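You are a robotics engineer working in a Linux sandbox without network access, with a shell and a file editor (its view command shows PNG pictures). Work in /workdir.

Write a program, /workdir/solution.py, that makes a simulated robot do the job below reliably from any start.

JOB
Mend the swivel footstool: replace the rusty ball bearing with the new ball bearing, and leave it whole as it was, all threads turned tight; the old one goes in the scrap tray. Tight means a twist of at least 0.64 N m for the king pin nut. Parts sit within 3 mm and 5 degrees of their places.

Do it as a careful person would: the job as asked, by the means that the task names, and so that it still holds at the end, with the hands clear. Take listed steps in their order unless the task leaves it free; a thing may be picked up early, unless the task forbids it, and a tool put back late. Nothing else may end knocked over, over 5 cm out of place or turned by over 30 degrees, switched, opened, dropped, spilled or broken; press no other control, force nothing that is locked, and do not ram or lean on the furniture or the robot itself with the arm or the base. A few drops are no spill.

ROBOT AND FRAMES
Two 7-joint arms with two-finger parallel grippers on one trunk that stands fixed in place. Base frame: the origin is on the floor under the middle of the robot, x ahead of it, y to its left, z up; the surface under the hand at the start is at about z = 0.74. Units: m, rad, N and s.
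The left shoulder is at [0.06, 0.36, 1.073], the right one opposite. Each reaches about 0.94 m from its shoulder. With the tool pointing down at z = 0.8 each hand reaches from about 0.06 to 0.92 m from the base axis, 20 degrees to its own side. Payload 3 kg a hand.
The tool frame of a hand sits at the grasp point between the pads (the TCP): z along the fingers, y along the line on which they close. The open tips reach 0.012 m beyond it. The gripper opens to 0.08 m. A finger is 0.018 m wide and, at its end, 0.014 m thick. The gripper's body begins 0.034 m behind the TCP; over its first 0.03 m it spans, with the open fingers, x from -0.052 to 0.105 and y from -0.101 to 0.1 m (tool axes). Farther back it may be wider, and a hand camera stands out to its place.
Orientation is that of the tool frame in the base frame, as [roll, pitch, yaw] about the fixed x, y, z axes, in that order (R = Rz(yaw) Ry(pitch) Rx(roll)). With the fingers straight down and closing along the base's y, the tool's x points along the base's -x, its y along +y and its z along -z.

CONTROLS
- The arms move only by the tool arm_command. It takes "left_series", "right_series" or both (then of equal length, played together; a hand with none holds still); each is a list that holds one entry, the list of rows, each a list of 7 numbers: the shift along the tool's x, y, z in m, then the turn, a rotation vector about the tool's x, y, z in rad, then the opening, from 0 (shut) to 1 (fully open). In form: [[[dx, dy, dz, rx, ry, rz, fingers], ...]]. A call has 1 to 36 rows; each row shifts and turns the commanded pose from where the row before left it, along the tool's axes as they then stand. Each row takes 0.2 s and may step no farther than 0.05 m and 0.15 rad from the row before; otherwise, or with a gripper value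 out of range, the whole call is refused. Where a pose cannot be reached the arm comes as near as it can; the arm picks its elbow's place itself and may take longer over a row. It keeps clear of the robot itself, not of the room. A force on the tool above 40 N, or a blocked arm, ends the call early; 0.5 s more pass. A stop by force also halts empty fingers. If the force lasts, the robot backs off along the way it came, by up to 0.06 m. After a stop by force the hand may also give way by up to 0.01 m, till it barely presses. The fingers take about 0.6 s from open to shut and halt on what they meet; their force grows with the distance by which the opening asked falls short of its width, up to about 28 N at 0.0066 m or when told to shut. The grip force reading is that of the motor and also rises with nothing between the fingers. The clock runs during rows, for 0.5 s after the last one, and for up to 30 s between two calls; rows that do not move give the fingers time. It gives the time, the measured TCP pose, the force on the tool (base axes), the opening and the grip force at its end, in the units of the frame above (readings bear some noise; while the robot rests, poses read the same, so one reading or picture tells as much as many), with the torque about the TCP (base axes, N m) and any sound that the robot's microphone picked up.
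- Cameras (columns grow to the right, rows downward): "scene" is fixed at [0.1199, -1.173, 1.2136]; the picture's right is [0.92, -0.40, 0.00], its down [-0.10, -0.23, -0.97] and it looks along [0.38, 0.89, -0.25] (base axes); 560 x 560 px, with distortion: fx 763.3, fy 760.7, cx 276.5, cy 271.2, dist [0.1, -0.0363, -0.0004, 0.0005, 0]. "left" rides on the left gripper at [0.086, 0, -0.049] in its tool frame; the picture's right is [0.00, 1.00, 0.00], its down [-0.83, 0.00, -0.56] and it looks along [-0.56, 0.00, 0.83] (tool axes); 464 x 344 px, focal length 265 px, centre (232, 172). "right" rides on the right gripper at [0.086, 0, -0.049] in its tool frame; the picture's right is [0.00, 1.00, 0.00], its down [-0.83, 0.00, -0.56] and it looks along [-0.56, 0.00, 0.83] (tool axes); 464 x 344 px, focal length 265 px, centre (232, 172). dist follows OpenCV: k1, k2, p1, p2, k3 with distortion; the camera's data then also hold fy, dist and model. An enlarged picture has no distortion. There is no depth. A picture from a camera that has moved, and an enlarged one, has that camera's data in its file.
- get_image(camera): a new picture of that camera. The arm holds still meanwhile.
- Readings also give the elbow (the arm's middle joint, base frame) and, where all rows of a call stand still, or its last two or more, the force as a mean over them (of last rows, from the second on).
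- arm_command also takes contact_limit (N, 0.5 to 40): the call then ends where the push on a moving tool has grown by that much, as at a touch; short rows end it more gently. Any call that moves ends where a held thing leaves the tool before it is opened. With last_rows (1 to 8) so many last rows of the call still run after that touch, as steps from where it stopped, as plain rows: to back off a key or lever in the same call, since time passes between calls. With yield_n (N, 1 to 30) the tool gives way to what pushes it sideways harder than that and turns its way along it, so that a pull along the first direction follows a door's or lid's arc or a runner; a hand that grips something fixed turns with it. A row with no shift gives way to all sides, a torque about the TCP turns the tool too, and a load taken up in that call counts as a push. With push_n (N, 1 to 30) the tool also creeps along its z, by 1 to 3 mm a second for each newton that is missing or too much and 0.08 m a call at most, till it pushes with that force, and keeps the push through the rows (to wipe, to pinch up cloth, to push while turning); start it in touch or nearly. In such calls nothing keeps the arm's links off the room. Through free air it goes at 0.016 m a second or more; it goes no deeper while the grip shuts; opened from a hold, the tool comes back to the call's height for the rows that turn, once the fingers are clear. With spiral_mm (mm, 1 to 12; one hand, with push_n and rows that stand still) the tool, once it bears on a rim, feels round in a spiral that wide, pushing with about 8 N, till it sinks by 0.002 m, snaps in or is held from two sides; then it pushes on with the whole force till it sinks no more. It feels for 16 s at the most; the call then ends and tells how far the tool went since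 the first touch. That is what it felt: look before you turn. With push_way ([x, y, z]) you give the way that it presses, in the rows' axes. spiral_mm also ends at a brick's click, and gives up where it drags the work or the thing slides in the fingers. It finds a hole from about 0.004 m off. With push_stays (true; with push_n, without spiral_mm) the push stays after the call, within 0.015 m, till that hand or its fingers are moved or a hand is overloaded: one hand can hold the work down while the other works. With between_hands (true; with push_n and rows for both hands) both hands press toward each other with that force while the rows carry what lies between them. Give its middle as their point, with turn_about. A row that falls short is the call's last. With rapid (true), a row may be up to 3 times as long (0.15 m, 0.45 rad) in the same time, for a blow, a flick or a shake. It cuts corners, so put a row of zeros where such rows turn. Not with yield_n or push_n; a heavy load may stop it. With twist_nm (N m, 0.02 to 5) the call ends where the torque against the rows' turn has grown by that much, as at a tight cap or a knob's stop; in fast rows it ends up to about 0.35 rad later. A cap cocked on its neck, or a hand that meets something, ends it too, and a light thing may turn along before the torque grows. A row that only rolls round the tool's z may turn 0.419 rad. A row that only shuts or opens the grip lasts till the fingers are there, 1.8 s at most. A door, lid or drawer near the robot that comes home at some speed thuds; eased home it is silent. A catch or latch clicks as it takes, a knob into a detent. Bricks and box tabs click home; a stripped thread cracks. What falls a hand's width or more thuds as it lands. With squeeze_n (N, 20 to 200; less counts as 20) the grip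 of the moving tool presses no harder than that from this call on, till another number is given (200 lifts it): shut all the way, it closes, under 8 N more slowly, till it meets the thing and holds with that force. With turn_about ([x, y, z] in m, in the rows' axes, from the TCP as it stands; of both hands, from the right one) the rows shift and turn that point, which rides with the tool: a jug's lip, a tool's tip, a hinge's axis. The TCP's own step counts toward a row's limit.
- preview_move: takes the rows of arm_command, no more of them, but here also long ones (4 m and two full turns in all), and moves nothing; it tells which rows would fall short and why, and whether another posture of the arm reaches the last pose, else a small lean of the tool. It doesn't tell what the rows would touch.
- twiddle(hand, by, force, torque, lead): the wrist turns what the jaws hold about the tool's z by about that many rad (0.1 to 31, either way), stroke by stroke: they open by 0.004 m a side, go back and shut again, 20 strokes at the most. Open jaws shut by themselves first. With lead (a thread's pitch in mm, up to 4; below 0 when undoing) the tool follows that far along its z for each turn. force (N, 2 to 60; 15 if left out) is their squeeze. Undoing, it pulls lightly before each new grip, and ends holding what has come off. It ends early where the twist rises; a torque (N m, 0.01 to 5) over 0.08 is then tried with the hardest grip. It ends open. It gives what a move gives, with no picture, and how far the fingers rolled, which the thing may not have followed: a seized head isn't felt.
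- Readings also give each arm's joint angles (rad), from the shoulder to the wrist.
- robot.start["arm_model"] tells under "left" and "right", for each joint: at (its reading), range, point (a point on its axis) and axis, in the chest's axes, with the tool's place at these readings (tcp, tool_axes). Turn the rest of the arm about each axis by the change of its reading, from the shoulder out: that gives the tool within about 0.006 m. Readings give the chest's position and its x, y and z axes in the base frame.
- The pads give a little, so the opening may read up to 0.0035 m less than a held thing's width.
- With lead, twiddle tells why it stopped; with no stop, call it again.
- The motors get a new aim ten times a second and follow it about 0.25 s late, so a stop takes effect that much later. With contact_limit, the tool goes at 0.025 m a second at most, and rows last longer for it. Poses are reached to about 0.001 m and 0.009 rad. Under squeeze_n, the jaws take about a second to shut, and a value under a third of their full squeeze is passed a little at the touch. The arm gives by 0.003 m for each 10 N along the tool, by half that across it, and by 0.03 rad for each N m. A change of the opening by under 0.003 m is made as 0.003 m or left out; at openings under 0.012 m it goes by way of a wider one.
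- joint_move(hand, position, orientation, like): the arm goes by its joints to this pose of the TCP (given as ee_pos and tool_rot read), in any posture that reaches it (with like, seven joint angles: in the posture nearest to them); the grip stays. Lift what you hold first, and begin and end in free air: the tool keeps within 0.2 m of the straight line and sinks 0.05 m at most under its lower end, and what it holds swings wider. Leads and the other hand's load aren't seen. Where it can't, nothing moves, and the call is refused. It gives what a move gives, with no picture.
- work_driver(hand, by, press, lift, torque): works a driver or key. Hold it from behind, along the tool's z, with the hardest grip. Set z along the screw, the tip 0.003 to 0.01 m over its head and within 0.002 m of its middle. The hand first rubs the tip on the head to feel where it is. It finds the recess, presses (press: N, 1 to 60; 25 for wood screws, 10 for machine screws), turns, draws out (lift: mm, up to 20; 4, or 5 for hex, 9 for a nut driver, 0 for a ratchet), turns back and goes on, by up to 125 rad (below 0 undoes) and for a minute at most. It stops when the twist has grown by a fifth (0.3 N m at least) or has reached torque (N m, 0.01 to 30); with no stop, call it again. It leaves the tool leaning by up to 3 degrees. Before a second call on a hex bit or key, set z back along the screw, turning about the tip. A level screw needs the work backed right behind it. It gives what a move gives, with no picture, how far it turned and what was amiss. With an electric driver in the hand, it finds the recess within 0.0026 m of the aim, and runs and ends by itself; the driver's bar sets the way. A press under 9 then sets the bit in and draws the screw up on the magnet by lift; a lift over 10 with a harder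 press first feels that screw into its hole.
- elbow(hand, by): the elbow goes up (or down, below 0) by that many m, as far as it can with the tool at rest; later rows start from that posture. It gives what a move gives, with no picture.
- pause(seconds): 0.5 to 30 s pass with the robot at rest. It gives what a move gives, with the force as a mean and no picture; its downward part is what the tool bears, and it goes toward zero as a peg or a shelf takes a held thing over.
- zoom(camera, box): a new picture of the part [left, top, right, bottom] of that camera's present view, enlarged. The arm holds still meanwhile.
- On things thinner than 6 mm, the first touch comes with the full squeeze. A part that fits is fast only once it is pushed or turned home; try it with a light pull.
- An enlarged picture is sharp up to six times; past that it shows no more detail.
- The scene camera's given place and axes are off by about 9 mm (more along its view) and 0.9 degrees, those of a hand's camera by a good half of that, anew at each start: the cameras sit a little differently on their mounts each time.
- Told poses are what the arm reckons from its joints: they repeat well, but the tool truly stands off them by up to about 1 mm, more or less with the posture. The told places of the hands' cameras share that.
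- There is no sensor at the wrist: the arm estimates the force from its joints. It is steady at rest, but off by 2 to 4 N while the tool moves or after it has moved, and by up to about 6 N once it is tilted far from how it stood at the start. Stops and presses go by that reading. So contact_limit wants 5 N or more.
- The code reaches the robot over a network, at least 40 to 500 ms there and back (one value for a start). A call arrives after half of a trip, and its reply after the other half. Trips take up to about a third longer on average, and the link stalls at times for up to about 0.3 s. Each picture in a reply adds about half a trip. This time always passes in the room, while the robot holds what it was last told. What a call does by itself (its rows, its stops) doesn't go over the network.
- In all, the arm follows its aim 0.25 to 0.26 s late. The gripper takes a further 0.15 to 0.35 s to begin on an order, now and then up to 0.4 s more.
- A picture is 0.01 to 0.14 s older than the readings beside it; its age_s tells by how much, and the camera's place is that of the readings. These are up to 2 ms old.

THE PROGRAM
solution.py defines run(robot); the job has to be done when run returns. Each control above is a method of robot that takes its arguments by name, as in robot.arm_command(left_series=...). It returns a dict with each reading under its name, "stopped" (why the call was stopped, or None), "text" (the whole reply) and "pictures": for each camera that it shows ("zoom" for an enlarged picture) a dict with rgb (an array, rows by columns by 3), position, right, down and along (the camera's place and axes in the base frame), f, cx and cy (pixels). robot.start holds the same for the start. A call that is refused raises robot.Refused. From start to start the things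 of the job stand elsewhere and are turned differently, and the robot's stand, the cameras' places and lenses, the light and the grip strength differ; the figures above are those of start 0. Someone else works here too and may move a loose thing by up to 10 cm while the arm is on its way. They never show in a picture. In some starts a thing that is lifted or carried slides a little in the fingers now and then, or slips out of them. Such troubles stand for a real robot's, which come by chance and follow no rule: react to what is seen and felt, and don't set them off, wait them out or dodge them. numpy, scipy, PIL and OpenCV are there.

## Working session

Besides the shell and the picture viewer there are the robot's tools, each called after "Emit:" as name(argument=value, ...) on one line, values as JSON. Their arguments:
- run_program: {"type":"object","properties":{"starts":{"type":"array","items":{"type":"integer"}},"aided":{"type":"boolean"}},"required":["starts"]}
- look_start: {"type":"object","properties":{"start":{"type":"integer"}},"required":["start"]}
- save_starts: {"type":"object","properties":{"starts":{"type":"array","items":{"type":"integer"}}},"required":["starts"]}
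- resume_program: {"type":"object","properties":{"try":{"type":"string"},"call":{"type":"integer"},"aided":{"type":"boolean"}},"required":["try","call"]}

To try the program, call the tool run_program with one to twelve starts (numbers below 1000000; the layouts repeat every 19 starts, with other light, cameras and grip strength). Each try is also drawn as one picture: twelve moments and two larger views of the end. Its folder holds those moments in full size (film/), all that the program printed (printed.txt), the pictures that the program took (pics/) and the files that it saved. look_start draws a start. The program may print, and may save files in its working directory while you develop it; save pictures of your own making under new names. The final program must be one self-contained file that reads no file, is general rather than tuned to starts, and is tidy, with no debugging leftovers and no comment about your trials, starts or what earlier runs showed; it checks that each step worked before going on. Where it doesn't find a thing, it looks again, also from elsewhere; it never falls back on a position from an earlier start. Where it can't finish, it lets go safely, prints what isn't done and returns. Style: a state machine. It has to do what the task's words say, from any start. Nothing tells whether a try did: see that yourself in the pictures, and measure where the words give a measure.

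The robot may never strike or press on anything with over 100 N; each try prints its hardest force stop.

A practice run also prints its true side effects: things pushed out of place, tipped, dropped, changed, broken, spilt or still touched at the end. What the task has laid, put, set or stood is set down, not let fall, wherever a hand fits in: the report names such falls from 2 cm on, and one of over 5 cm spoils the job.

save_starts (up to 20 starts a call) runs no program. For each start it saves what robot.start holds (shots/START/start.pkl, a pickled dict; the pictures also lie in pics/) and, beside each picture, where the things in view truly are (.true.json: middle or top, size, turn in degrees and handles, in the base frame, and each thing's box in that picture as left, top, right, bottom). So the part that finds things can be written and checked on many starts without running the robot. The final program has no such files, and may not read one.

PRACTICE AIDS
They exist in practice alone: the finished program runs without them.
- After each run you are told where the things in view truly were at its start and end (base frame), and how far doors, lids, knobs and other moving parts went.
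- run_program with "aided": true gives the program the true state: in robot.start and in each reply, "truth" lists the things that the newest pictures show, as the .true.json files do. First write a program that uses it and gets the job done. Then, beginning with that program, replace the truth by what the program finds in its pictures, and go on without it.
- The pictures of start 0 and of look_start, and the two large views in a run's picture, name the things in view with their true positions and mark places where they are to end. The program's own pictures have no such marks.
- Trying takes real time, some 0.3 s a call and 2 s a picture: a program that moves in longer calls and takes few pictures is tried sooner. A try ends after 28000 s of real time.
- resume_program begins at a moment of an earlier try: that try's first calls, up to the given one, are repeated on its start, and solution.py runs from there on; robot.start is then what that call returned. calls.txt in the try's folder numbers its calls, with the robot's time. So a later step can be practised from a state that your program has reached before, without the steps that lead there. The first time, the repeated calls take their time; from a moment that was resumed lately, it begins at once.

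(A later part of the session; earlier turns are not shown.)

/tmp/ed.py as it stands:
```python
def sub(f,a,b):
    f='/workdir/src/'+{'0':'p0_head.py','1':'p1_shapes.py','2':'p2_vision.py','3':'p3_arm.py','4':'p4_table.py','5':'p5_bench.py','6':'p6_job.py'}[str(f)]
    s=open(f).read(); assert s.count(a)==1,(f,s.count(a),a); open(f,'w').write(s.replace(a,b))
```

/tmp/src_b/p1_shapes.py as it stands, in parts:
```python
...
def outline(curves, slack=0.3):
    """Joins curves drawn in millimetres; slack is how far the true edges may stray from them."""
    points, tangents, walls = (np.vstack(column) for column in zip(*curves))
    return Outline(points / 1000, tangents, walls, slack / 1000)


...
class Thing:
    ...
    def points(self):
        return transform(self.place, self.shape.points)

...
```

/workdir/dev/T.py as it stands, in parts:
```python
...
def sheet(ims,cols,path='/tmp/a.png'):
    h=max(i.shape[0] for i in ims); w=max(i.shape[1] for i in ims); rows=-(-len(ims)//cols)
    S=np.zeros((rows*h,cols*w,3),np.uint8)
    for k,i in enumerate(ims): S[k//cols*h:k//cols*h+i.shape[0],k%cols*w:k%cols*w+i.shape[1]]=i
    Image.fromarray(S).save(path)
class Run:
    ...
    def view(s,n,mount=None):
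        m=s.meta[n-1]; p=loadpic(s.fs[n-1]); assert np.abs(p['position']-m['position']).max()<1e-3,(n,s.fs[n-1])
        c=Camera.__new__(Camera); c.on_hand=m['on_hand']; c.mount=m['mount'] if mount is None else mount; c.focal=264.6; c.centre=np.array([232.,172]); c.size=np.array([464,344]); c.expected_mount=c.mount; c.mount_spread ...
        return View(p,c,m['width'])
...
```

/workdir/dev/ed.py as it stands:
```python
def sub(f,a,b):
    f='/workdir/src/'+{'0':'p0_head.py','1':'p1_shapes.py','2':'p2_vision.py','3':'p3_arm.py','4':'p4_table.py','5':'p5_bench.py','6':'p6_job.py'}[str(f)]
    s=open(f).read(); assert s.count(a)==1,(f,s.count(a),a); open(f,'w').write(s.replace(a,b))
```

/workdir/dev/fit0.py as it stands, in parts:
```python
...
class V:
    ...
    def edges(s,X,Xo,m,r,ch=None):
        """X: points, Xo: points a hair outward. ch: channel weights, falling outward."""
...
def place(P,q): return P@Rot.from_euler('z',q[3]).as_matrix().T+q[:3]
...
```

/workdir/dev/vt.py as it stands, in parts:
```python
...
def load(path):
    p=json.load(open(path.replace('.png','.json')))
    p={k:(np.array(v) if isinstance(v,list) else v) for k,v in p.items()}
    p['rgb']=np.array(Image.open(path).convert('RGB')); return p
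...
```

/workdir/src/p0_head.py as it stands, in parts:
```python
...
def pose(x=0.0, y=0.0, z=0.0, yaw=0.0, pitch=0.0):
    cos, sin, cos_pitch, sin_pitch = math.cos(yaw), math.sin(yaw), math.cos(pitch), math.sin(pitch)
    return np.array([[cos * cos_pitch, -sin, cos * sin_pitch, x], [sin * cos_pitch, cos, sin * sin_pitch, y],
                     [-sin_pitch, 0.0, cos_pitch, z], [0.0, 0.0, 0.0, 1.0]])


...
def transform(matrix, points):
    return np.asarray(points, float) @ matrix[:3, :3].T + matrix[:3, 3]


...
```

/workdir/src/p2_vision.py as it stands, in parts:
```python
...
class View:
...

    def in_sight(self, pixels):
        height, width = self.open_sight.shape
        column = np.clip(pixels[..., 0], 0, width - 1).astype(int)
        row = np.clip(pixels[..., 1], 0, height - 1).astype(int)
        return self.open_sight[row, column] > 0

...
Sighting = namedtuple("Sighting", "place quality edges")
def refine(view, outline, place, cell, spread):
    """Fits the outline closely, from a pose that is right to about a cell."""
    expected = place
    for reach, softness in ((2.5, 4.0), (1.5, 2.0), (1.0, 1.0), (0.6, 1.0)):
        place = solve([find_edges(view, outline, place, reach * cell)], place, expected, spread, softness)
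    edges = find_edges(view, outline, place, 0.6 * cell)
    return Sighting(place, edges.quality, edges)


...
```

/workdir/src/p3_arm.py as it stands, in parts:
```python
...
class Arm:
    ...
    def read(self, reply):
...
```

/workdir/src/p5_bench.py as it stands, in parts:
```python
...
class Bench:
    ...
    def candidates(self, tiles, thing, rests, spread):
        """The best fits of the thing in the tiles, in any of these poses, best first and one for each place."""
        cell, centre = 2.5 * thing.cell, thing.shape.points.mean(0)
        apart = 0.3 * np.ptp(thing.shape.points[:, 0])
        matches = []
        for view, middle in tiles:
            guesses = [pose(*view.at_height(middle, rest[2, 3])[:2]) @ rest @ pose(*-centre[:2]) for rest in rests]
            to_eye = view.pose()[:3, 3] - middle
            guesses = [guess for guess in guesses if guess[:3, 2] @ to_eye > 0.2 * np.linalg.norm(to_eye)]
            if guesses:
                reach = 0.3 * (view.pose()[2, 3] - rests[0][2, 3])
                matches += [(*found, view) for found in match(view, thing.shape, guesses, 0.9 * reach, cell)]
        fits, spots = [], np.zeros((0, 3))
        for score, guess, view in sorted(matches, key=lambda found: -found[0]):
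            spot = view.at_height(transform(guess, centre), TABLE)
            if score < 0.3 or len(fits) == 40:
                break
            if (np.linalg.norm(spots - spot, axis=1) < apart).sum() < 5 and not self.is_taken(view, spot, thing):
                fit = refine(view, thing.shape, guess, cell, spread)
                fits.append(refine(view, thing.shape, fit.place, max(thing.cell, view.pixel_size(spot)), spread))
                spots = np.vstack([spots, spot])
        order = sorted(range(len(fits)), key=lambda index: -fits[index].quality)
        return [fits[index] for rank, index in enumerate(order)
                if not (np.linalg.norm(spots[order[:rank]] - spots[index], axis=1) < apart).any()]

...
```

```bash
cd /workdir && nproc && (python3 dev/fp.py 032_start20 108 113 118 123 128 133 138 153 158 173 183 188 > /tmp/o1.txt 2>&1 & python3 dev/fp.py 035_start27 150 178 182 223 228 233 236 239 241 > /tmp/o2.txt 2>&1; wait); cat /tmp/o1.txt; echo; cat /tmp/o2.txt
```

```text
2
  p108 (241.2 49.3 743.6 | 94.3° tilt 65.4) mid [244. -24. 751.] q0.71 cos -0.00 low -13.3
  p108 (239.1 -39.3 738.3 | 92.0° tilt 65.4) mid [ 240. -113.  744.] q0.69 cos 0.00 low -18.7
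  p108 (395.7 16.8 753.6 | 171.0° tilt 94.1) mid [468.   4. 750.] q0.63 cos 0.00 low -7.0
  p108 (554.5 317.4 754.4 | 89.5° tilt 113.3) mid [566. 245. 747.] q0.58 cos 0.02 low -20.1
  p113 (578.4 173.3 749.6 | 97.5° tilt 54.9) mid [588. 100. 745.] q0.78 cos -0.00 low -9.0
  p113 (241.2 62.9 745.3 | 96.1° tilt 78.2) mid [242. -10. 756.] q0.78 cos -0.01 low -12.9
  p113 (581.0 131.3 748.5 | -92.1° tilt 55.4) mid [581. 205. 746.] q0.78 cos 0.00 low -8.0
  p113 (241.9 166.8 743.3 | 92.6° tilt 101.9) mid [242.  93. 739.] q0.77 cos -0.00 low -20.4
  p118 (241.7 70.5 743.9 | -88.9° tilt 113.6) mid [245. 144. 748.] q0.90 cos -0.01 low -13.2
  p118 (580.0 310.7 751.3 | 144.2° tilt 64.6) mid [637. 265. 743.] q0.79 cos -0.01 low -19.5
  p118 (382.6 11.4 743.5 | 150.6° tilt 52.7) mid [449. -16. 730.] q0.73 cos 0.13 low -42.1
  p118 (461.5 236.1 770.0 | 170.5° tilt 88.2) mid [533. 241. 786.] q0.55 cos 0.01 low 10.7
  p123 (241.3 -102.7 745.6 | 97.5° tilt 114.0) mid [ 240. -176.  738.] q0.88 cos -0.00 low -27.0
  p123 (238.9 -12.8 740.6 | 94.6° tilt 114.3) mid [238. -86. 735.] q0.73 cos -0.01 low -25.7
  p123 (651.6 -366.6 746.2 | -6.8° tilt 112.7) mid [ 578. -368.  740.] q0.72 cos -0.01 low -25.0
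  p123 (382.5 -374.0 735.2 | 179.8° tilt 67.4) mid [ 456. -374.  737.] q0.71 cos -0.00 low -22.2
  p128 (812.3 -201.3 731.3 | -63.6° tilt 121.8) mid [ 825. -134.  705.] q0.96 cos 0.00 low -86.8
  p128 (668.3 -93.2 745.6 | 89.6° tilt 106.0) mid [ 671. -167.  744.] q0.92 cos 0.00 low -14.6
  p128 (775.9 140.9 767.4 | 73.9° tilt 57.7) mid [768.  70. 787.] q0.88 cos -0.01 low 11.2
  p128 (405.4 23.3 790.6 | 145.4° tilt 96.6) mid [473.   9. 815.] q0.60 cos 0.02 low 31.6
  p133 (207.4 -393.8 753.6 | -88.3° tilt 119.5) mid [ 210. -320.  757.] q0.81 cos -0.01 low -2.7
  p133 (240.5 17.9 744.0 | 94.1° tilt 114.5) mid [241. -56. 739.] q0.77 cos -0.00 low -19.7
  p133 (239.8 130.4 745.7 | 88.7° tilt 65.4) mid [240.  57. 746.] q0.75 cos -0.01 low -11.3
  p133 (197.6 -200.1 740.6 | 106.6° tilt 118.9) mid [ 190. -271.  723.] q0.73 cos 0.01 low -56.6
  p138 (809.5 -70.7 717.8 | -112.4° tilt 66.1) mid [819.  -3. 691.] q0.95 cos 0.01 low -102.1
  p138 (804.3 -184.1 743.0 | -92.0° tilt 66.3) mid [ 803. -111.  740.] q0.93 cos 0.00 low -17.9
  p138 (827.8 -261.0 742.6 | 171.3° tilt 99.1) mid [ 899. -278.  736.] q0.90 cos 0.01 low -27.1
  p138 (766.6 -371.7 736.5 | 13.0° tilt 60.7) mid [ 695. -382.  722.] q0.78 cos 0.00 low -48.1
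  p153 (242.0 -68.0 742.5 | -91.9° tilt 111.1) mid [242.   6. 742.] q0.79 cos -0.00 low -15.0
  p153 (230.5 204.2 719.9 | 70.4° tilt 68.8) mid [222. 134. 699.] q0.77 cos -0.01 low -85.8
  p153 (189.0 -156.3 729.9 | 123.6° tilt 115.7) mid [ 173. -218.  693.] q0.74 cos 0.01 low -114.7
  p153 (375.6 33.1 733.7 | -175.9° tilt 67.3) mid [446.  26. 712.] q0.67 cos 0.18 low -69.3
  p158 (794.1 -11.3 747.7 | 94.6° tilt 63.1) mid [800. -85. 746.] q0.95 cos 0.01 low -10.0
  p158 (791.8 133.8 737.2 | 76.0° tilt 116.2) mid [802.  63. 721.] q0.93 cos -0.00 low -60.8
  p158 (664.9 240.2 745.9 | 0.7° tilt 55.8) mid [591. 238. 746.] q0.82 cos -0.00 low -9.7
  p158 (566.0 274.0 780.8 | 107.6° tilt 90.7) mid [576. 202. 795.] q0.38 cos 0.03 low 22.3
  p173 (437.9 -371.4 737.4 | 178.2° tilt 75.6) mid [ 511. -372.  737.] q0.79 cos -0.00 low -20.8
  p173 (240.3 -44.2 744.3 | 92.0° tilt 111.0) mid [ 241. -118.  742.] q0.77 cos -0.01 low -14.2
  p173 (299.6 -371.7 742.8 | -173.9° tilt 104.2) mid [ 373. -371.  736.] q0.77 cos -0.00 low -27.8
  p173 (194.9 -259.1 743.5 | 98.4° tilt 116.2) mid [ 192. -332.  734.] q0.74 cos 0.00 low -32.5
  p183 (248.2 249.4 760.1 | 79.5° tilt 111.1) mid [254. 177. 772.] q0.79 cos -0.00 low 2.0
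  p183 (241.0 198.3 742.8 | -93.5° tilt 111.3) mid [243. 272. 742.] q0.79 cos -0.01 low -15.4
  p183 (244.5 499.9 747.9 | 91.1° tilt 110.9) mid [245. 426. 746.] q0.79 cos -0.01 low -10.6
  p183 (686.2 187.0 746.7 | -20.9° tilt 106.3) mid [640. 238. 720.] q0.75 cos 0.00 low -72.0
  p188 (801.5 -190.9 748.7 | -84.5° tilt 66.2) mid [ 797. -118.  756.] q0.98 cos -0.01 low -8.4
  p188 (692.5 276.1 752.4 | 7.8° tilt 77.7) mid [620. 273. 763.] q0.69 cos -0.01 low -5.7
  p188 (486.6 327.2 752.1 | 145.0° tilt 94.9) mid [541. 278. 762.] q0.58 cos 0.00 low -6.4
  p188 (634.4 532.1 759.8 | 70.9° tilt 99.9) mid [610. 463. 758.] q0.50 cos 0.02 low 0.4

  p150 (299.1 169.4 801.1 | -66.1° tilt 52.9) mid [277. 237. 819.] q0.61 cos 0.01 low 46.5
  p150 (308.9 209.7 781.9 | 111.7° tilt 52.7) mid [327. 142. 760.] q0.50 cos 0.00 low -19.9
  p150 (268.0 149.2 773.2 | -7.8° tilt 44.7) mid [195. 154. 781.] q0.43 cos 0.14 low 19.5
  p178 (357.8 -4.7 790.0 | 73.0° tilt 50.8) mid [347. -75. 808.] q0.82 cos 0.02 low 35.1
  p178 (363.0 -61.1 782.7 | -72.8° tilt 119.4) mid [375.   8. 762.] q0.49 cos 0.08 low -22.4
  p182 (599.1 85.8 774.7 | -70.8° tilt 55.5) mid [595. 141. 823.] q0.83 cos -0.02 low 22.3
  p182 (665.4 288.1 784.0 | 12.9° tilt 56.8) mid [607. 290. 828.] q0.82 cos -0.02 low 30.6
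  p182 (696.7 462.9 740.3 | -170.7° tilt 3.9) mid [769. 477. 741.] q0.75 cos 0.61 low -2.0
  p182 (688.6 260.7 793.0 | 18.4° tilt 54.8) mid [637. 226. 833.] q0.73 cos -0.01 low 37.9
  p223 (543.4 320.4 739.0 | -123.4° tilt 86.0) mid [581. 384. 737.] q0.82 cos -0.00 low -21.4
  p223 (507.1 123.8 735.4 | -88.1° tilt 101.5) mid [541. 180. 701.] q0.81 cos 0.00 low -103.0
  p223 (514.1 416.6 757.7 | -22.9° tilt 40.6) mid [448. 447. 768.] q0.44 cos 0.54 low 5.7
  p223 (592.2 429.3 763.5 | -124.5° tilt 84.1) mid [641. 483. 750.] q0.40 cos 0.04 low -21.1
  p228 (516.7 72.8 748.1 | -99.6° tilt 114.8) mid [554. 133. 729.] q0.82 cos 0.00 low -52.0
  p228 (427.9 260.8 764.2 | 154.2° tilt 106.4) mid [490. 222. 757.] q0.55 cos -0.01 low -5.8
  p228 (617.9 626.0 758.0 | 15.7° tilt 91.3) mid [547. 606. 756.] q0.51 cos 0.42 low -1.8
  p228 (626.3 503.2 779.1 | 52.6° tilt 93.1) mid [573. 454. 793.] q0.51 cos 0.01 low 20.6
  p233 (710.1 -13.7 756.7 | 92.4° tilt 62.8) mid [717. -87. 759.] q0.92 cos 0.01 low -0.8
  p233 (504.6 285.0 740.1 | 173.5° tilt 68.3) mid [571. 264. 717.] q0.90 cos -0.01 low -67.1
  p233 (873.1 17.2 759.1 | 7.7° tilt 108.7) mid [800.  13. 765.] q0.77 cos -0.02 low 1.4
  p233 (549.0 255.9 759.2 | -26.0° tilt 112.2) mid [480. 280. 764.] q0.74 cos -0.00 low 1.1
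  p236 (731.0 -12.3 741.4 | 90.8° tilt 108.5) mid [734. -86. 742.] q0.92 cos 0.00 low -16.4
  p236 (885.9 13.7 753.5 | 7.5° tilt 104.7) mid [813.  13. 761.] q0.78 cos -0.01 low -4.5
  p236 (590.6 -211.0 770.1 | -94.3° tilt 90.4) mid [ 592. -137.  772.] q0.54 cos 0.01 low 10.4
  p236 (462.8 138.4 738.9 | -111.0° tilt 39.6) mid [490. 206. 730.] q0.34 cos 0.51 low -28.7
  p239 (897.8 -11.6 757.1 | -3.3° tilt 104.4) mid [825.  -5. 760.] q0.66 cos -0.01 low -1.1
  p239 (766.5 -61.8 768.7 | 100.1° tilt 97.7) mid [ 752. -129.  794.] q0.65 cos 0.35 low 10.6
  p239 (702.3 166.9 745.4 | -34.6° tilt 74.7) mid [638. 201. 736.] q0.51 cos -0.00 low -33.0
  p239 (601.1 208.9 776.2 | -20.5° tilt 90.6) mid [538. 244. 763.] q0.49 cos 0.24 low -8.1
  p241 (795.0 -85.9 761.0 | 75.9° tilt 58.1) mid [ 784. -158.  771.] q0.92 cos 0.00 low 4.5
  p241 (470.3 123.3 756.9 | -107.8° tilt 111.9) mid [509. 185. 770.] q0.56 cos -0.00 low -0.3
  p241 (521.4 160.8 749.7 | 62.2° tilt 106.9) mid [492.  93. 753.] q0.54 cos -0.01 low -9.2
  p241 (653.7 -256.6 769.0 | -0.5° tilt 38.5) mid [ 580. -256.  763.] q0.38 cos 0.34 low 9.0
```

```bash
cd /workdir && cp -r src /tmp/src_035 && python3 - <<'EOF'
exec(open('dev/ed.py').read())
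sub(2,'''    def in_sight(self, pixels):''','''    def faces(self, outline, place):
        """How squarely the camera looks at a thing's top face: 1 from straight above it, 0 edge on."""
        ray = self.pose()[:3, 3] - transform(place, outline.points.mean(0))
        return ray @ place[:3, 2] / np.linalg.norm(ray)

    def in_sight(self, pixels):''')
sub(2,'''    """Fits the outline closely, from a pose that is right to about a cell."""''','''    """Fits the outline closely, from a pose that is right to about a cell.

    Seen edge on, an outline would fit any straight edge; such a fit counts for nothing.
    """''')
sub(2,'''    return Sighting(place, edges.quality, edges)''','''    return Sighting(place, edges.quality if view.faces(outline, place) > 0.3 else 0.0, edges)''')
sub(5,'''            to_eye = view.pose()[:3, 3] - middle
            guesses = [guess for guess in guesses if guess[:3, 2] @ to_eye > 0.2 * np.linalg.norm(to_eye)]
''','''            guesses = [guess for guess in guesses if view.faces(thing.shape, guess) > 0.35]
''')
EOF
(python3 dev/fp.py 032_start20 108 113 118 123 128 133 138 153 158 173 183 188 > /tmp/o1.txt 2>&1 & python3 dev/fp.py 035_start27 150 178 182 223 228 233 236 239 241 > /tmp/o2.txt 2>&1; wait); grep -v "q0.[0-3]" /tmp/o1.txt; echo; grep -v "q0.[0-3]" /tmp/o2.txt
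```

```text
  p108 (654.2 -100.7 772.7 | 102.6° tilt 33.5) mid [ 669. -172.  761.] q0.49 cos 0.33 low 1.0
  p108 (550.6 227.0 818.9 | 20.4° tilt 31.7) mid [493. 201. 856.] q0.43 cos 0.56 low 70.4
  p113 (371.8 18.2 748.6 | 161.1° tilt 64.3) mid [443.   4. 736.] q0.55 cos 0.31 low -35.2
  p113 (559.0 121.1 769.1 | -88.3° tilt 79.8) mid [552. 194. 773.] q0.48 cos 0.68 low 9.8
  p118 (560.2 145.6 769.5 | -91.3° tilt 34.5) mid [559. 219. 767.] q0.40 cos 0.54 low 16.7
  p123 (509.9 -15.2 775.2 | -15.1° tilt 90.8) mid [439.   6. 772.] q0.42 cos 0.55 low 14.4
  p128 (794.7 111.8 740.5 | 91.4° tilt 91.5) mid [800.  38. 738.] q0.52 cos 0.52 low -20.9
  p128 (781.4 -165.6 783.3 | -88.7° tilt 96.3) mid [777. -92. 784.] q0.51 cos 0.42 low 23.7
  p128 (692.0 237.8 774.2 | 1.8° tilt 79.9) mid [619. 231. 778.] q0.45 cos 0.61 low 14.9
  p128 (722.3 -52.5 846.0 | 108.5° tilt 24.1) mid [ 746. -116.  817.] q0.40 cos 0.54 low 29.9
  p138 (798.0 -152.7 759.9 | -90.9° tilt 92.6) mid [790. -80. 767.] q0.57 cos 0.36 low 0.3
  p138 (821.0 -253.5 757.0 | 172.1° tilt 55.3) mid [ 891. -269.  772.] q0.55 cos 0.41 low 1.9
  p138 (787.0 -43.8 759.4 | -91.9° tilt 45.7) mid [786.  30. 755.] q0.52 cos 0.33 low 0.0
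  p153 (357.1 20.2 779.0 | -177.2° tilt 53.2) mid [427.  15. 756.] q0.46 cos 0.43 low -26.7
  p158 (790.1 -9.2 746.0 | -88.9° tilt 91.3) mid [784.  64. 749.] q0.57 cos 0.41 low -13.7
  p158 (803.6 -135.3 746.7 | -83.3° tilt 97.8) mid [802. -62. 739.] q0.53 cos 0.32 low -25.3
  p158 (654.3 237.9 753.2 | 2.2° tilt 100.6) mid [581. 232. 754.] q0.46 cos 0.40 low -6.2
  p158 (748.0 52.0 849.1 | 82.2° tilt 18.9) mid [741. -17. 873.] q0.40 cos 0.77 low 104.3
  p183 (512.6 1.6 771.6 | -4.8° tilt 20.1) mid [441.   8. 756.] q0.53 cos 0.69 low -7.0
  p188 (759.5 -98.5 758.1 | -103.1° tilt 93.1) mid [766. -26. 766.] q0.50 cos 0.34 low -1.5
  p188 (973.0 164.0 750.7 | 9.3° tilt 65.6) mid [901. 160. 735.] q0.46 cos 0.33 low -36.9
  p188 (561.0 295.9 710.9 | 7.3° tilt 37.3) mid [500. 279. 748.] q0.40 cos 0.93 low -40.0

  p150 (342.8 175.2 734.8 | -92.3° tilt 104.1) mid [320. 242. 754.] q0.47 cos 0.37 low -23.9
  p182 (696.7 462.9 740.3 | -170.7° tilt 3.9) mid [769. 477. 741.] q0.75 cos 0.61 low -2.0
  p182 (686.8 277.2 794.1 | -32.2° tilt 78.3) mid [620. 303. 810.] q0.43 cos 0.62 low 35.1
  p182 (495.2 413.8 762.9 | 150.6° tilt 81.4) mid [535. 363. 797.] q0.43 cos 0.58 low 5.1
  p182 (587.6 49.3 776.5 | -120.4° tilt 72.8) mid [613. 117. 791.] q0.42 cos 0.77 low 18.0
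  p223 (512.0 286.0 726.5 | -122.6° tilt 22.4) mid [549. 349. 735.] q0.53 cos 0.94 low -20.8
  p223 (620.2 581.3 767.6 | 17.9° tilt 98.1) mid [550. 560. 765.] q0.48 cos 0.39 low 8.0
  p223 (514.1 416.6 757.7 | -22.9° tilt 40.6) mid [448. 447. 768.] q0.44 cos 0.54 low 5.7
  p223 (501.5 202.0 873.8 | -120.1° tilt 31.0) mid [534. 257. 837.] q0.41 cos 0.89 low 37.3
  p228 (570.8 664.9 706.5 | -163.2° tilt 11.5) mid [641. 688. 707.] q0.44 cos 0.66 low -37.7
  p228 (456.0 577.4 773.4 | -164.8° tilt 37.9) mid [527. 597. 771.] q0.41 cos 0.38 low 21.1
  p233 (554.8 191.3 789.8 | -28.6° tilt 28.5) mid [497. 226. 761.] q0.48 cos 0.85 low -24.7
  p233 (620.8 158.5 776.7 | -28.8° tilt 51.3) mid [555. 191. 774.] q0.44 cos 0.40 low 20.5
  p241 (798.5 -85.8 751.5 | 89.8° tilt 38.7) mid [ 798. -159.  745.] q0.62 cos 0.32 low -9.6
```

View /tmp/032_start20.png

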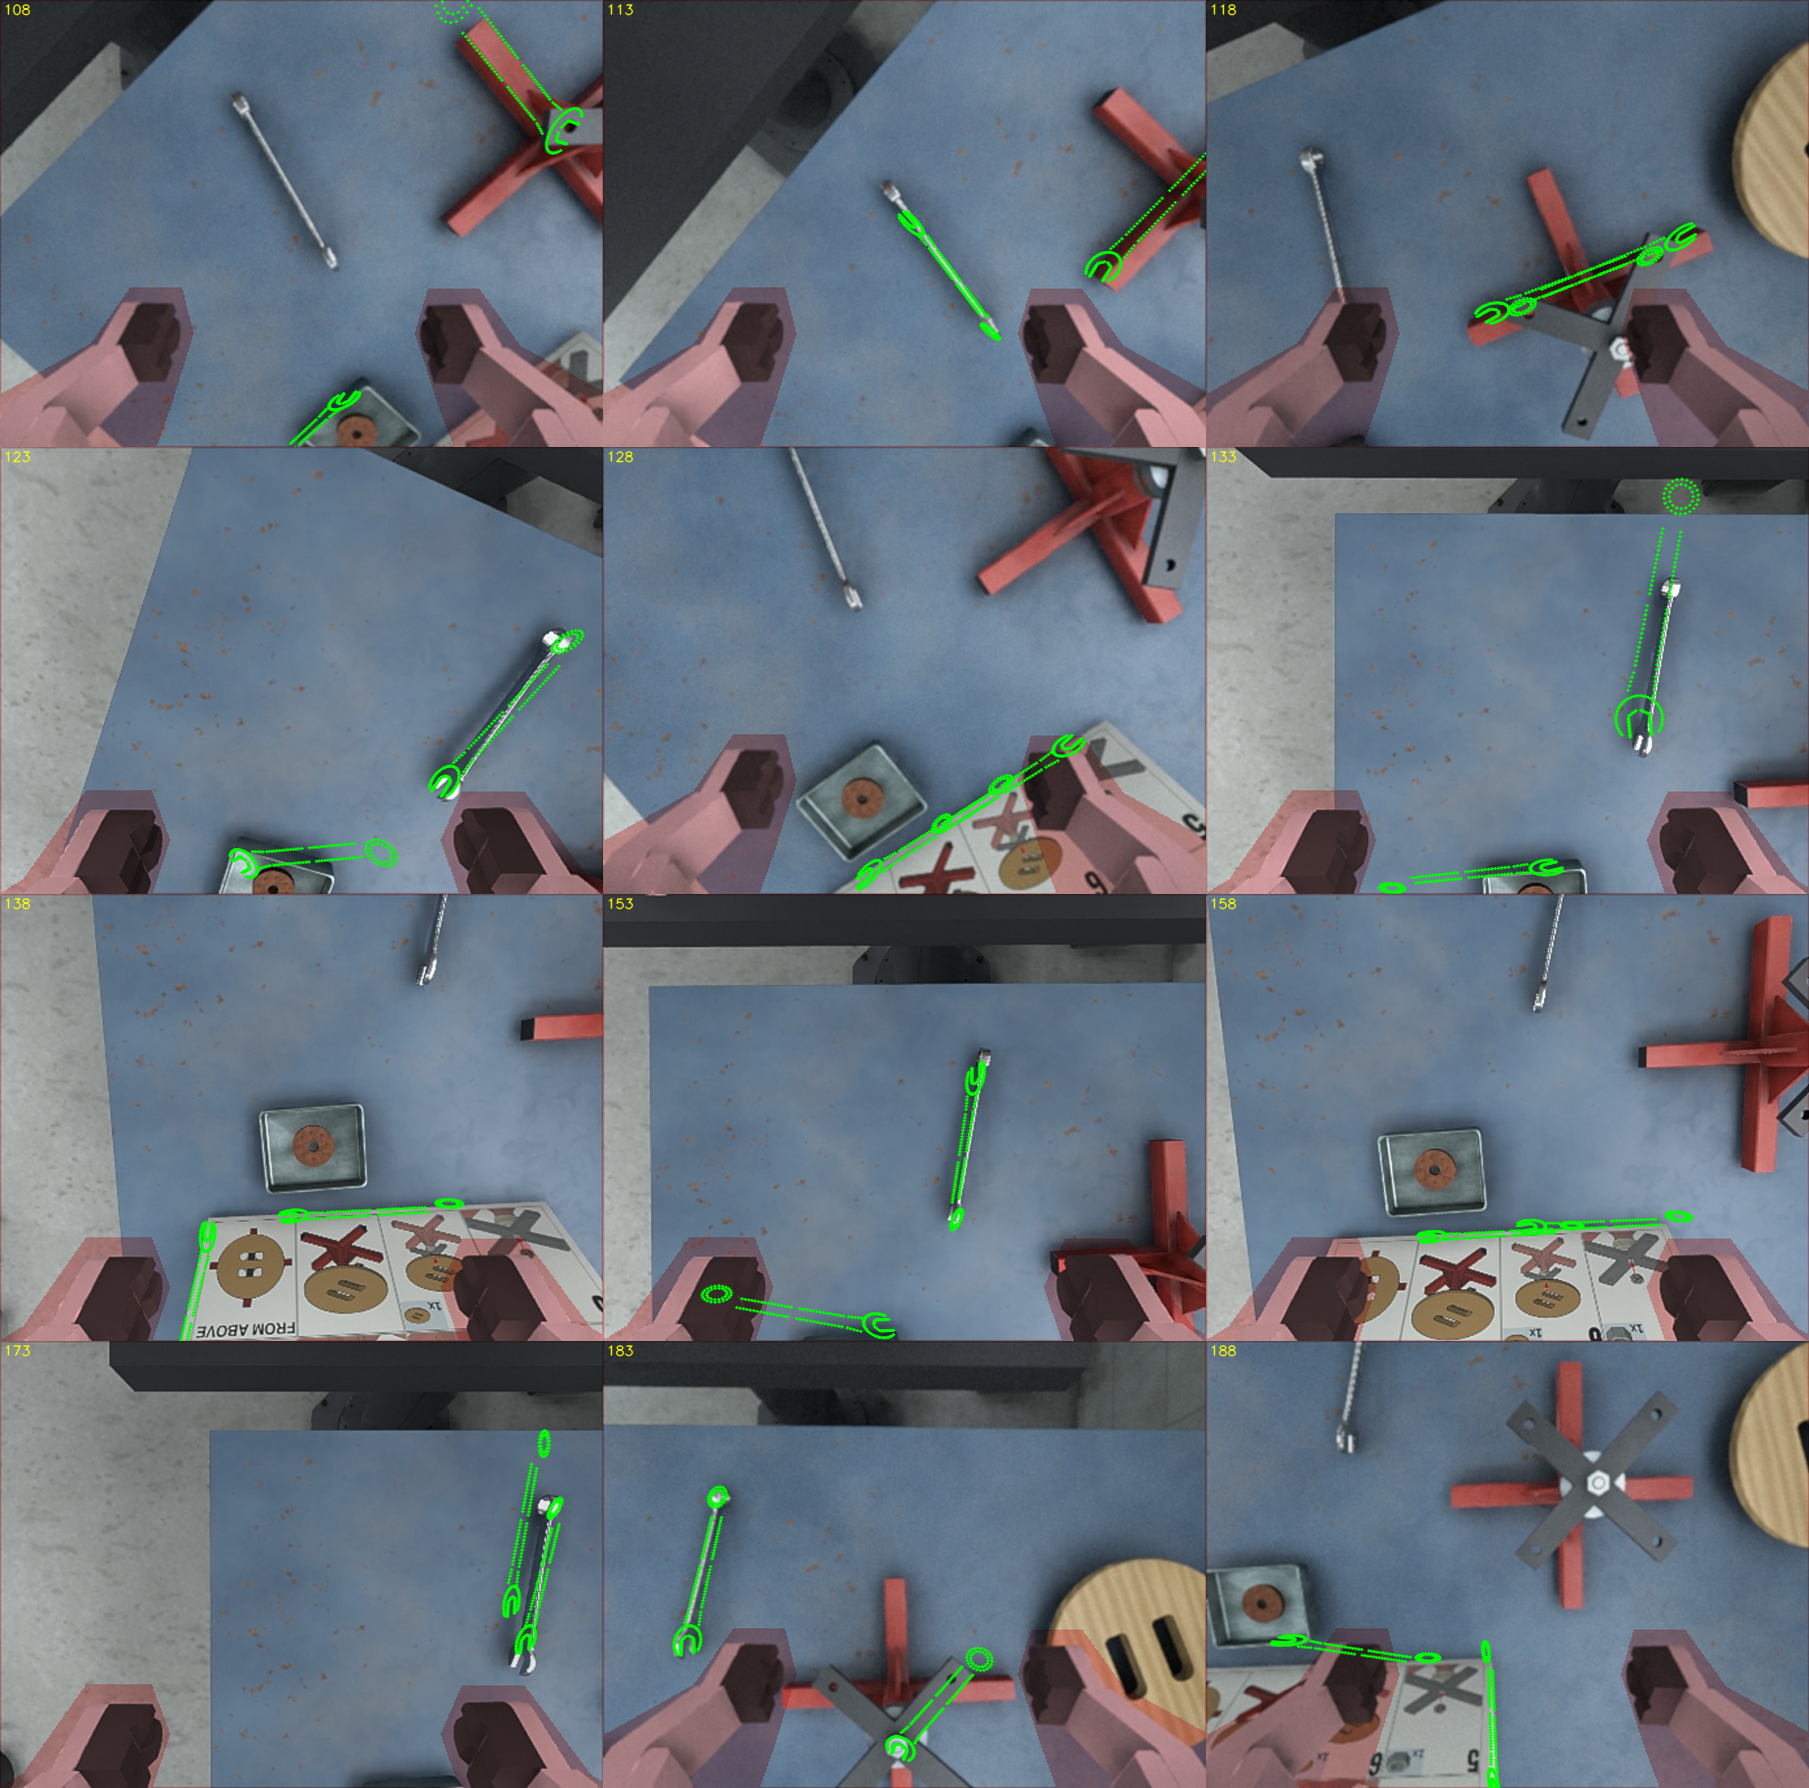

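```bash
cd /workdir && for r in 2 20 27 29; do echo $r; grep -hE "set down|calibrated left|SETBACK" runs/035_start$r/log.txt | cut -c1-110; done; cat > /tmp/t1.py <<'EOF'
exec(open('/workdir/dev/T.py').read())
ims=[]
for f in sorted(glob.glob('/workdir/runs/035_start*')):
    st=sorted(glob.glob(f+'/state_*.pkl'),key=lambda s:int(s.split('_')[-1][:-4]))[7]
    class U(pickle.Unpickler):
        def persistent_load(s,k): return k
    name,d=U(open(st,'rb')).load(); t=d['table']
    im=np.zeros((*t['bare'].shape,3),np.uint8); im[t['low']]=(0,90,0); im[t['bare']]=(90,90,160)
    for k,v in d.items():
        if k[0]=='T' and v.get('place') is not None:
            c=((v['place'][:2,3]-[0.1,-0.7])/0.005).astype(int); cv2.circle(im,(c[1],c[0]),{'Tseat':23,'Tbase':28,'Tcross':18}.get(k,5),(255,255,0),1)
    ims.append(cv2.resize(im[::-1,::-1],None,fx=2,fy=2,interpolation=0))
sheet(ims,2)
EOF
python3 /tmp/t1.py
```

```text
2
  85.7 p36 calibrated left [ -0.81  -1.95 -13.59  -9.41  -0.81   3.91] (784.5 166.0 908.9|-19.8° t0.1) [1.0, 0
 117.2 p38 set down seat True 0.6 (729.4 469.3 786.0|9.3° t0.0)
 152.3 p51 calibrated left [ -1.6   -0.8  -15.22  -8.8    3.13  -2.19] (784.3 166.0 885.4|40.7° t0.1) [0.93, 0
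 177.4 p54 SETBACK the spanner slipped out of the fingers 
 215.8 p58 set down spanner True 5.2 (400.6 -52.3 746.4|-137.5° t0.0)
 322.6 p73 set down spanner True 0.3 (414.9 496.4 746.4|-158.6° t0.0)
 545.5 p80 set down nut False 1.2 (490.0 394.4 748.2|-25.3° t0.0)
 567.5 p82 SETBACK the cross slipped out of the fingers 
 599.2 p87 set down ring True 2.5 (399.8 334.5 749.0|-4.4° t0.0)
 630.5 p91 set down rusty bearing True 2.1 (459.3 4.8 749.0|-41.4° t0.0)
 668.2 p95 set down rusty bearing False -0.1 (678.5 -242.5 753.0|-0.1° t0.0)
 697.5 p98 set down new bearing True -0.3 (459.4 5.1 749.0|42.4° t0.0)
1121.2 p138 set down spanner True 2.3 (379.0 18.0 746.4|168.5° t0.0)
1158.7 p141 set down spanner False -0.1 (580.1 -288.2 746.4|-75.7° t0.0)
20
  92.4 p33 calibrated left [  0.45   7.23 -17.16  -5.83  -0.31  -4.88] (572.0 245.4 908.7|4.2° t0.1) [0.91, 0.
 122.0 p35 set down seat True 0.3 (520.2 544.8 786.0|22.1° t0.0)
 159.7 p49 calibrated left [  0.09   8.23 -18.1   -5.53   1.82  -7.54] (572.1 245.4 885.0|4.4° t0.1) [0.94, 0.
 199.3 p54 set down spanner False 0.7 (403.0 64.6 746.4|132.3° t0.0)
 310.7 p68 set down spanner False 1.3 (678.3 466.5 746.4|-170.0° t0.0)
 540.5 p75 set down nut False 2.8 (760.0 379.0 748.2|-28.4° t0.0)
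 570.5 p79 set down cross True 1.3 (384.1 64.4 748.0|-87.3° t0.0)
 603.0 p84 set down ring True 1.5 (504.4 -56.2 749.0|-43.1° t0.0)
 636.7 p89 set down rusty bearing False 1.3 (384.5 -101.1 749.0|-54.7° t0.0)
 682.4 p94 set down rusty bearing False 0.8 (715.1 -126.4 753.0|3.5° t0.0)
1124.3 p137 set down spanner False 0.3 (395.8 57.1 746.4|137.3° t0.0)
1166.3 p141 set down spanner False 0.5 (595.0 -123.4 746.4|-85.8° t0.0)
27
  76.1 p37 calibrated left [  2.1    4.65 -11.16  -3.49   3.78  -0.24] (586.3 229.8 908.8|-42.5° t0.3) [0.6, 1
 105.6 p40 set down seat True 0.2 (535.5 530.4 786.0|19.6° t0.0)
 137.7 p54 calibrated left [  2.6    4.94 -11.36  -3.7    1.21   9.93] (586.6 230.1 883.9|16.9° t0.1) [0.85, 0
 170.9 p58 set down spanner False 0.1 (471.0 65.9 746.4|45.7° t0.0)
 264.4 p75 SETBACK the nut is not where it was 
 371.7 p137 set down spanner True 0.3 (692.7 454.7 746.4|-172.2° t0.0)
 588.6 p144 set down nut False -0.0 (760.0 364.8 748.2|-29.6° t0.0)
 597.0 p146 SETBACK the cross is not where it was 
 621.9 p151 set down cross False 0.4 (324.2 154.5 748.0|97.1° t0.0)
 649.2 p155 set down ring False 0.4 (804.6 259.6 749.0|-7.7° t0.0)
 676.1 p159 set down rusty bearing False 1.5 (414.7 5.0 749.0|-44.9° t0.0)
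 712.4 p164 set down rusty bearing False 0.6 (645.2 -207.1 753.0|0.4° t0.0)
 819.7 p178 set down cross True 0.1 (370.5 4.3 748.0|4.5° t0.0)
1122.3 p208 SETBACK the nut is not where it was 
1124.5 p208 SETBACK the spanner slipped out of the fingers 
29
  85.2 p40 calibrated left [ 2.7   7.33  7.49 -5.17 -1.59 -2.98] (638.8 352.9 909.0|-120.8° t0.1) [1.0, 0.99, 
 114.4 p44 set down seat True 0.4 (505.1 605.7 786.0|-151.5° t0.0)
 151.8 p60 calibrated left [ 2.38  7.93  7.15 -5.12  0.65 -1.87] (638.8 353.0 884.8|-0.9° t0.1) [0.82, 0.66, 1
 264.7 p76 set down spanner False 0.8 (370.5 436.9 746.4|120.6° t0.0)
 489.2 p85 set down nut False 1.0 (475.4 201.2 748.2|-51.1° t0.0)
 525.5 p89 set down cross False 0.8 (431.2 66.0 748.0|-173.4° t0.0)
 549.9 p93 SETBACK the ring slipped out of the fingers 
 583.8 p99 set down rusty bearing False 1.1 (445.7 -100.0 749.0|-50.2° t0.0)
 619.3 p104 set down rusty bearing False 0.7 (753.6 -108.0 753.0|-11.9° t0.0)
 684.9 p112 SETBACK the ring slipped out of the fingers 
1087.3 p153 set down spanner True 0.4 (536.0 -65.7 746.4|-117.5° t0.0)
```

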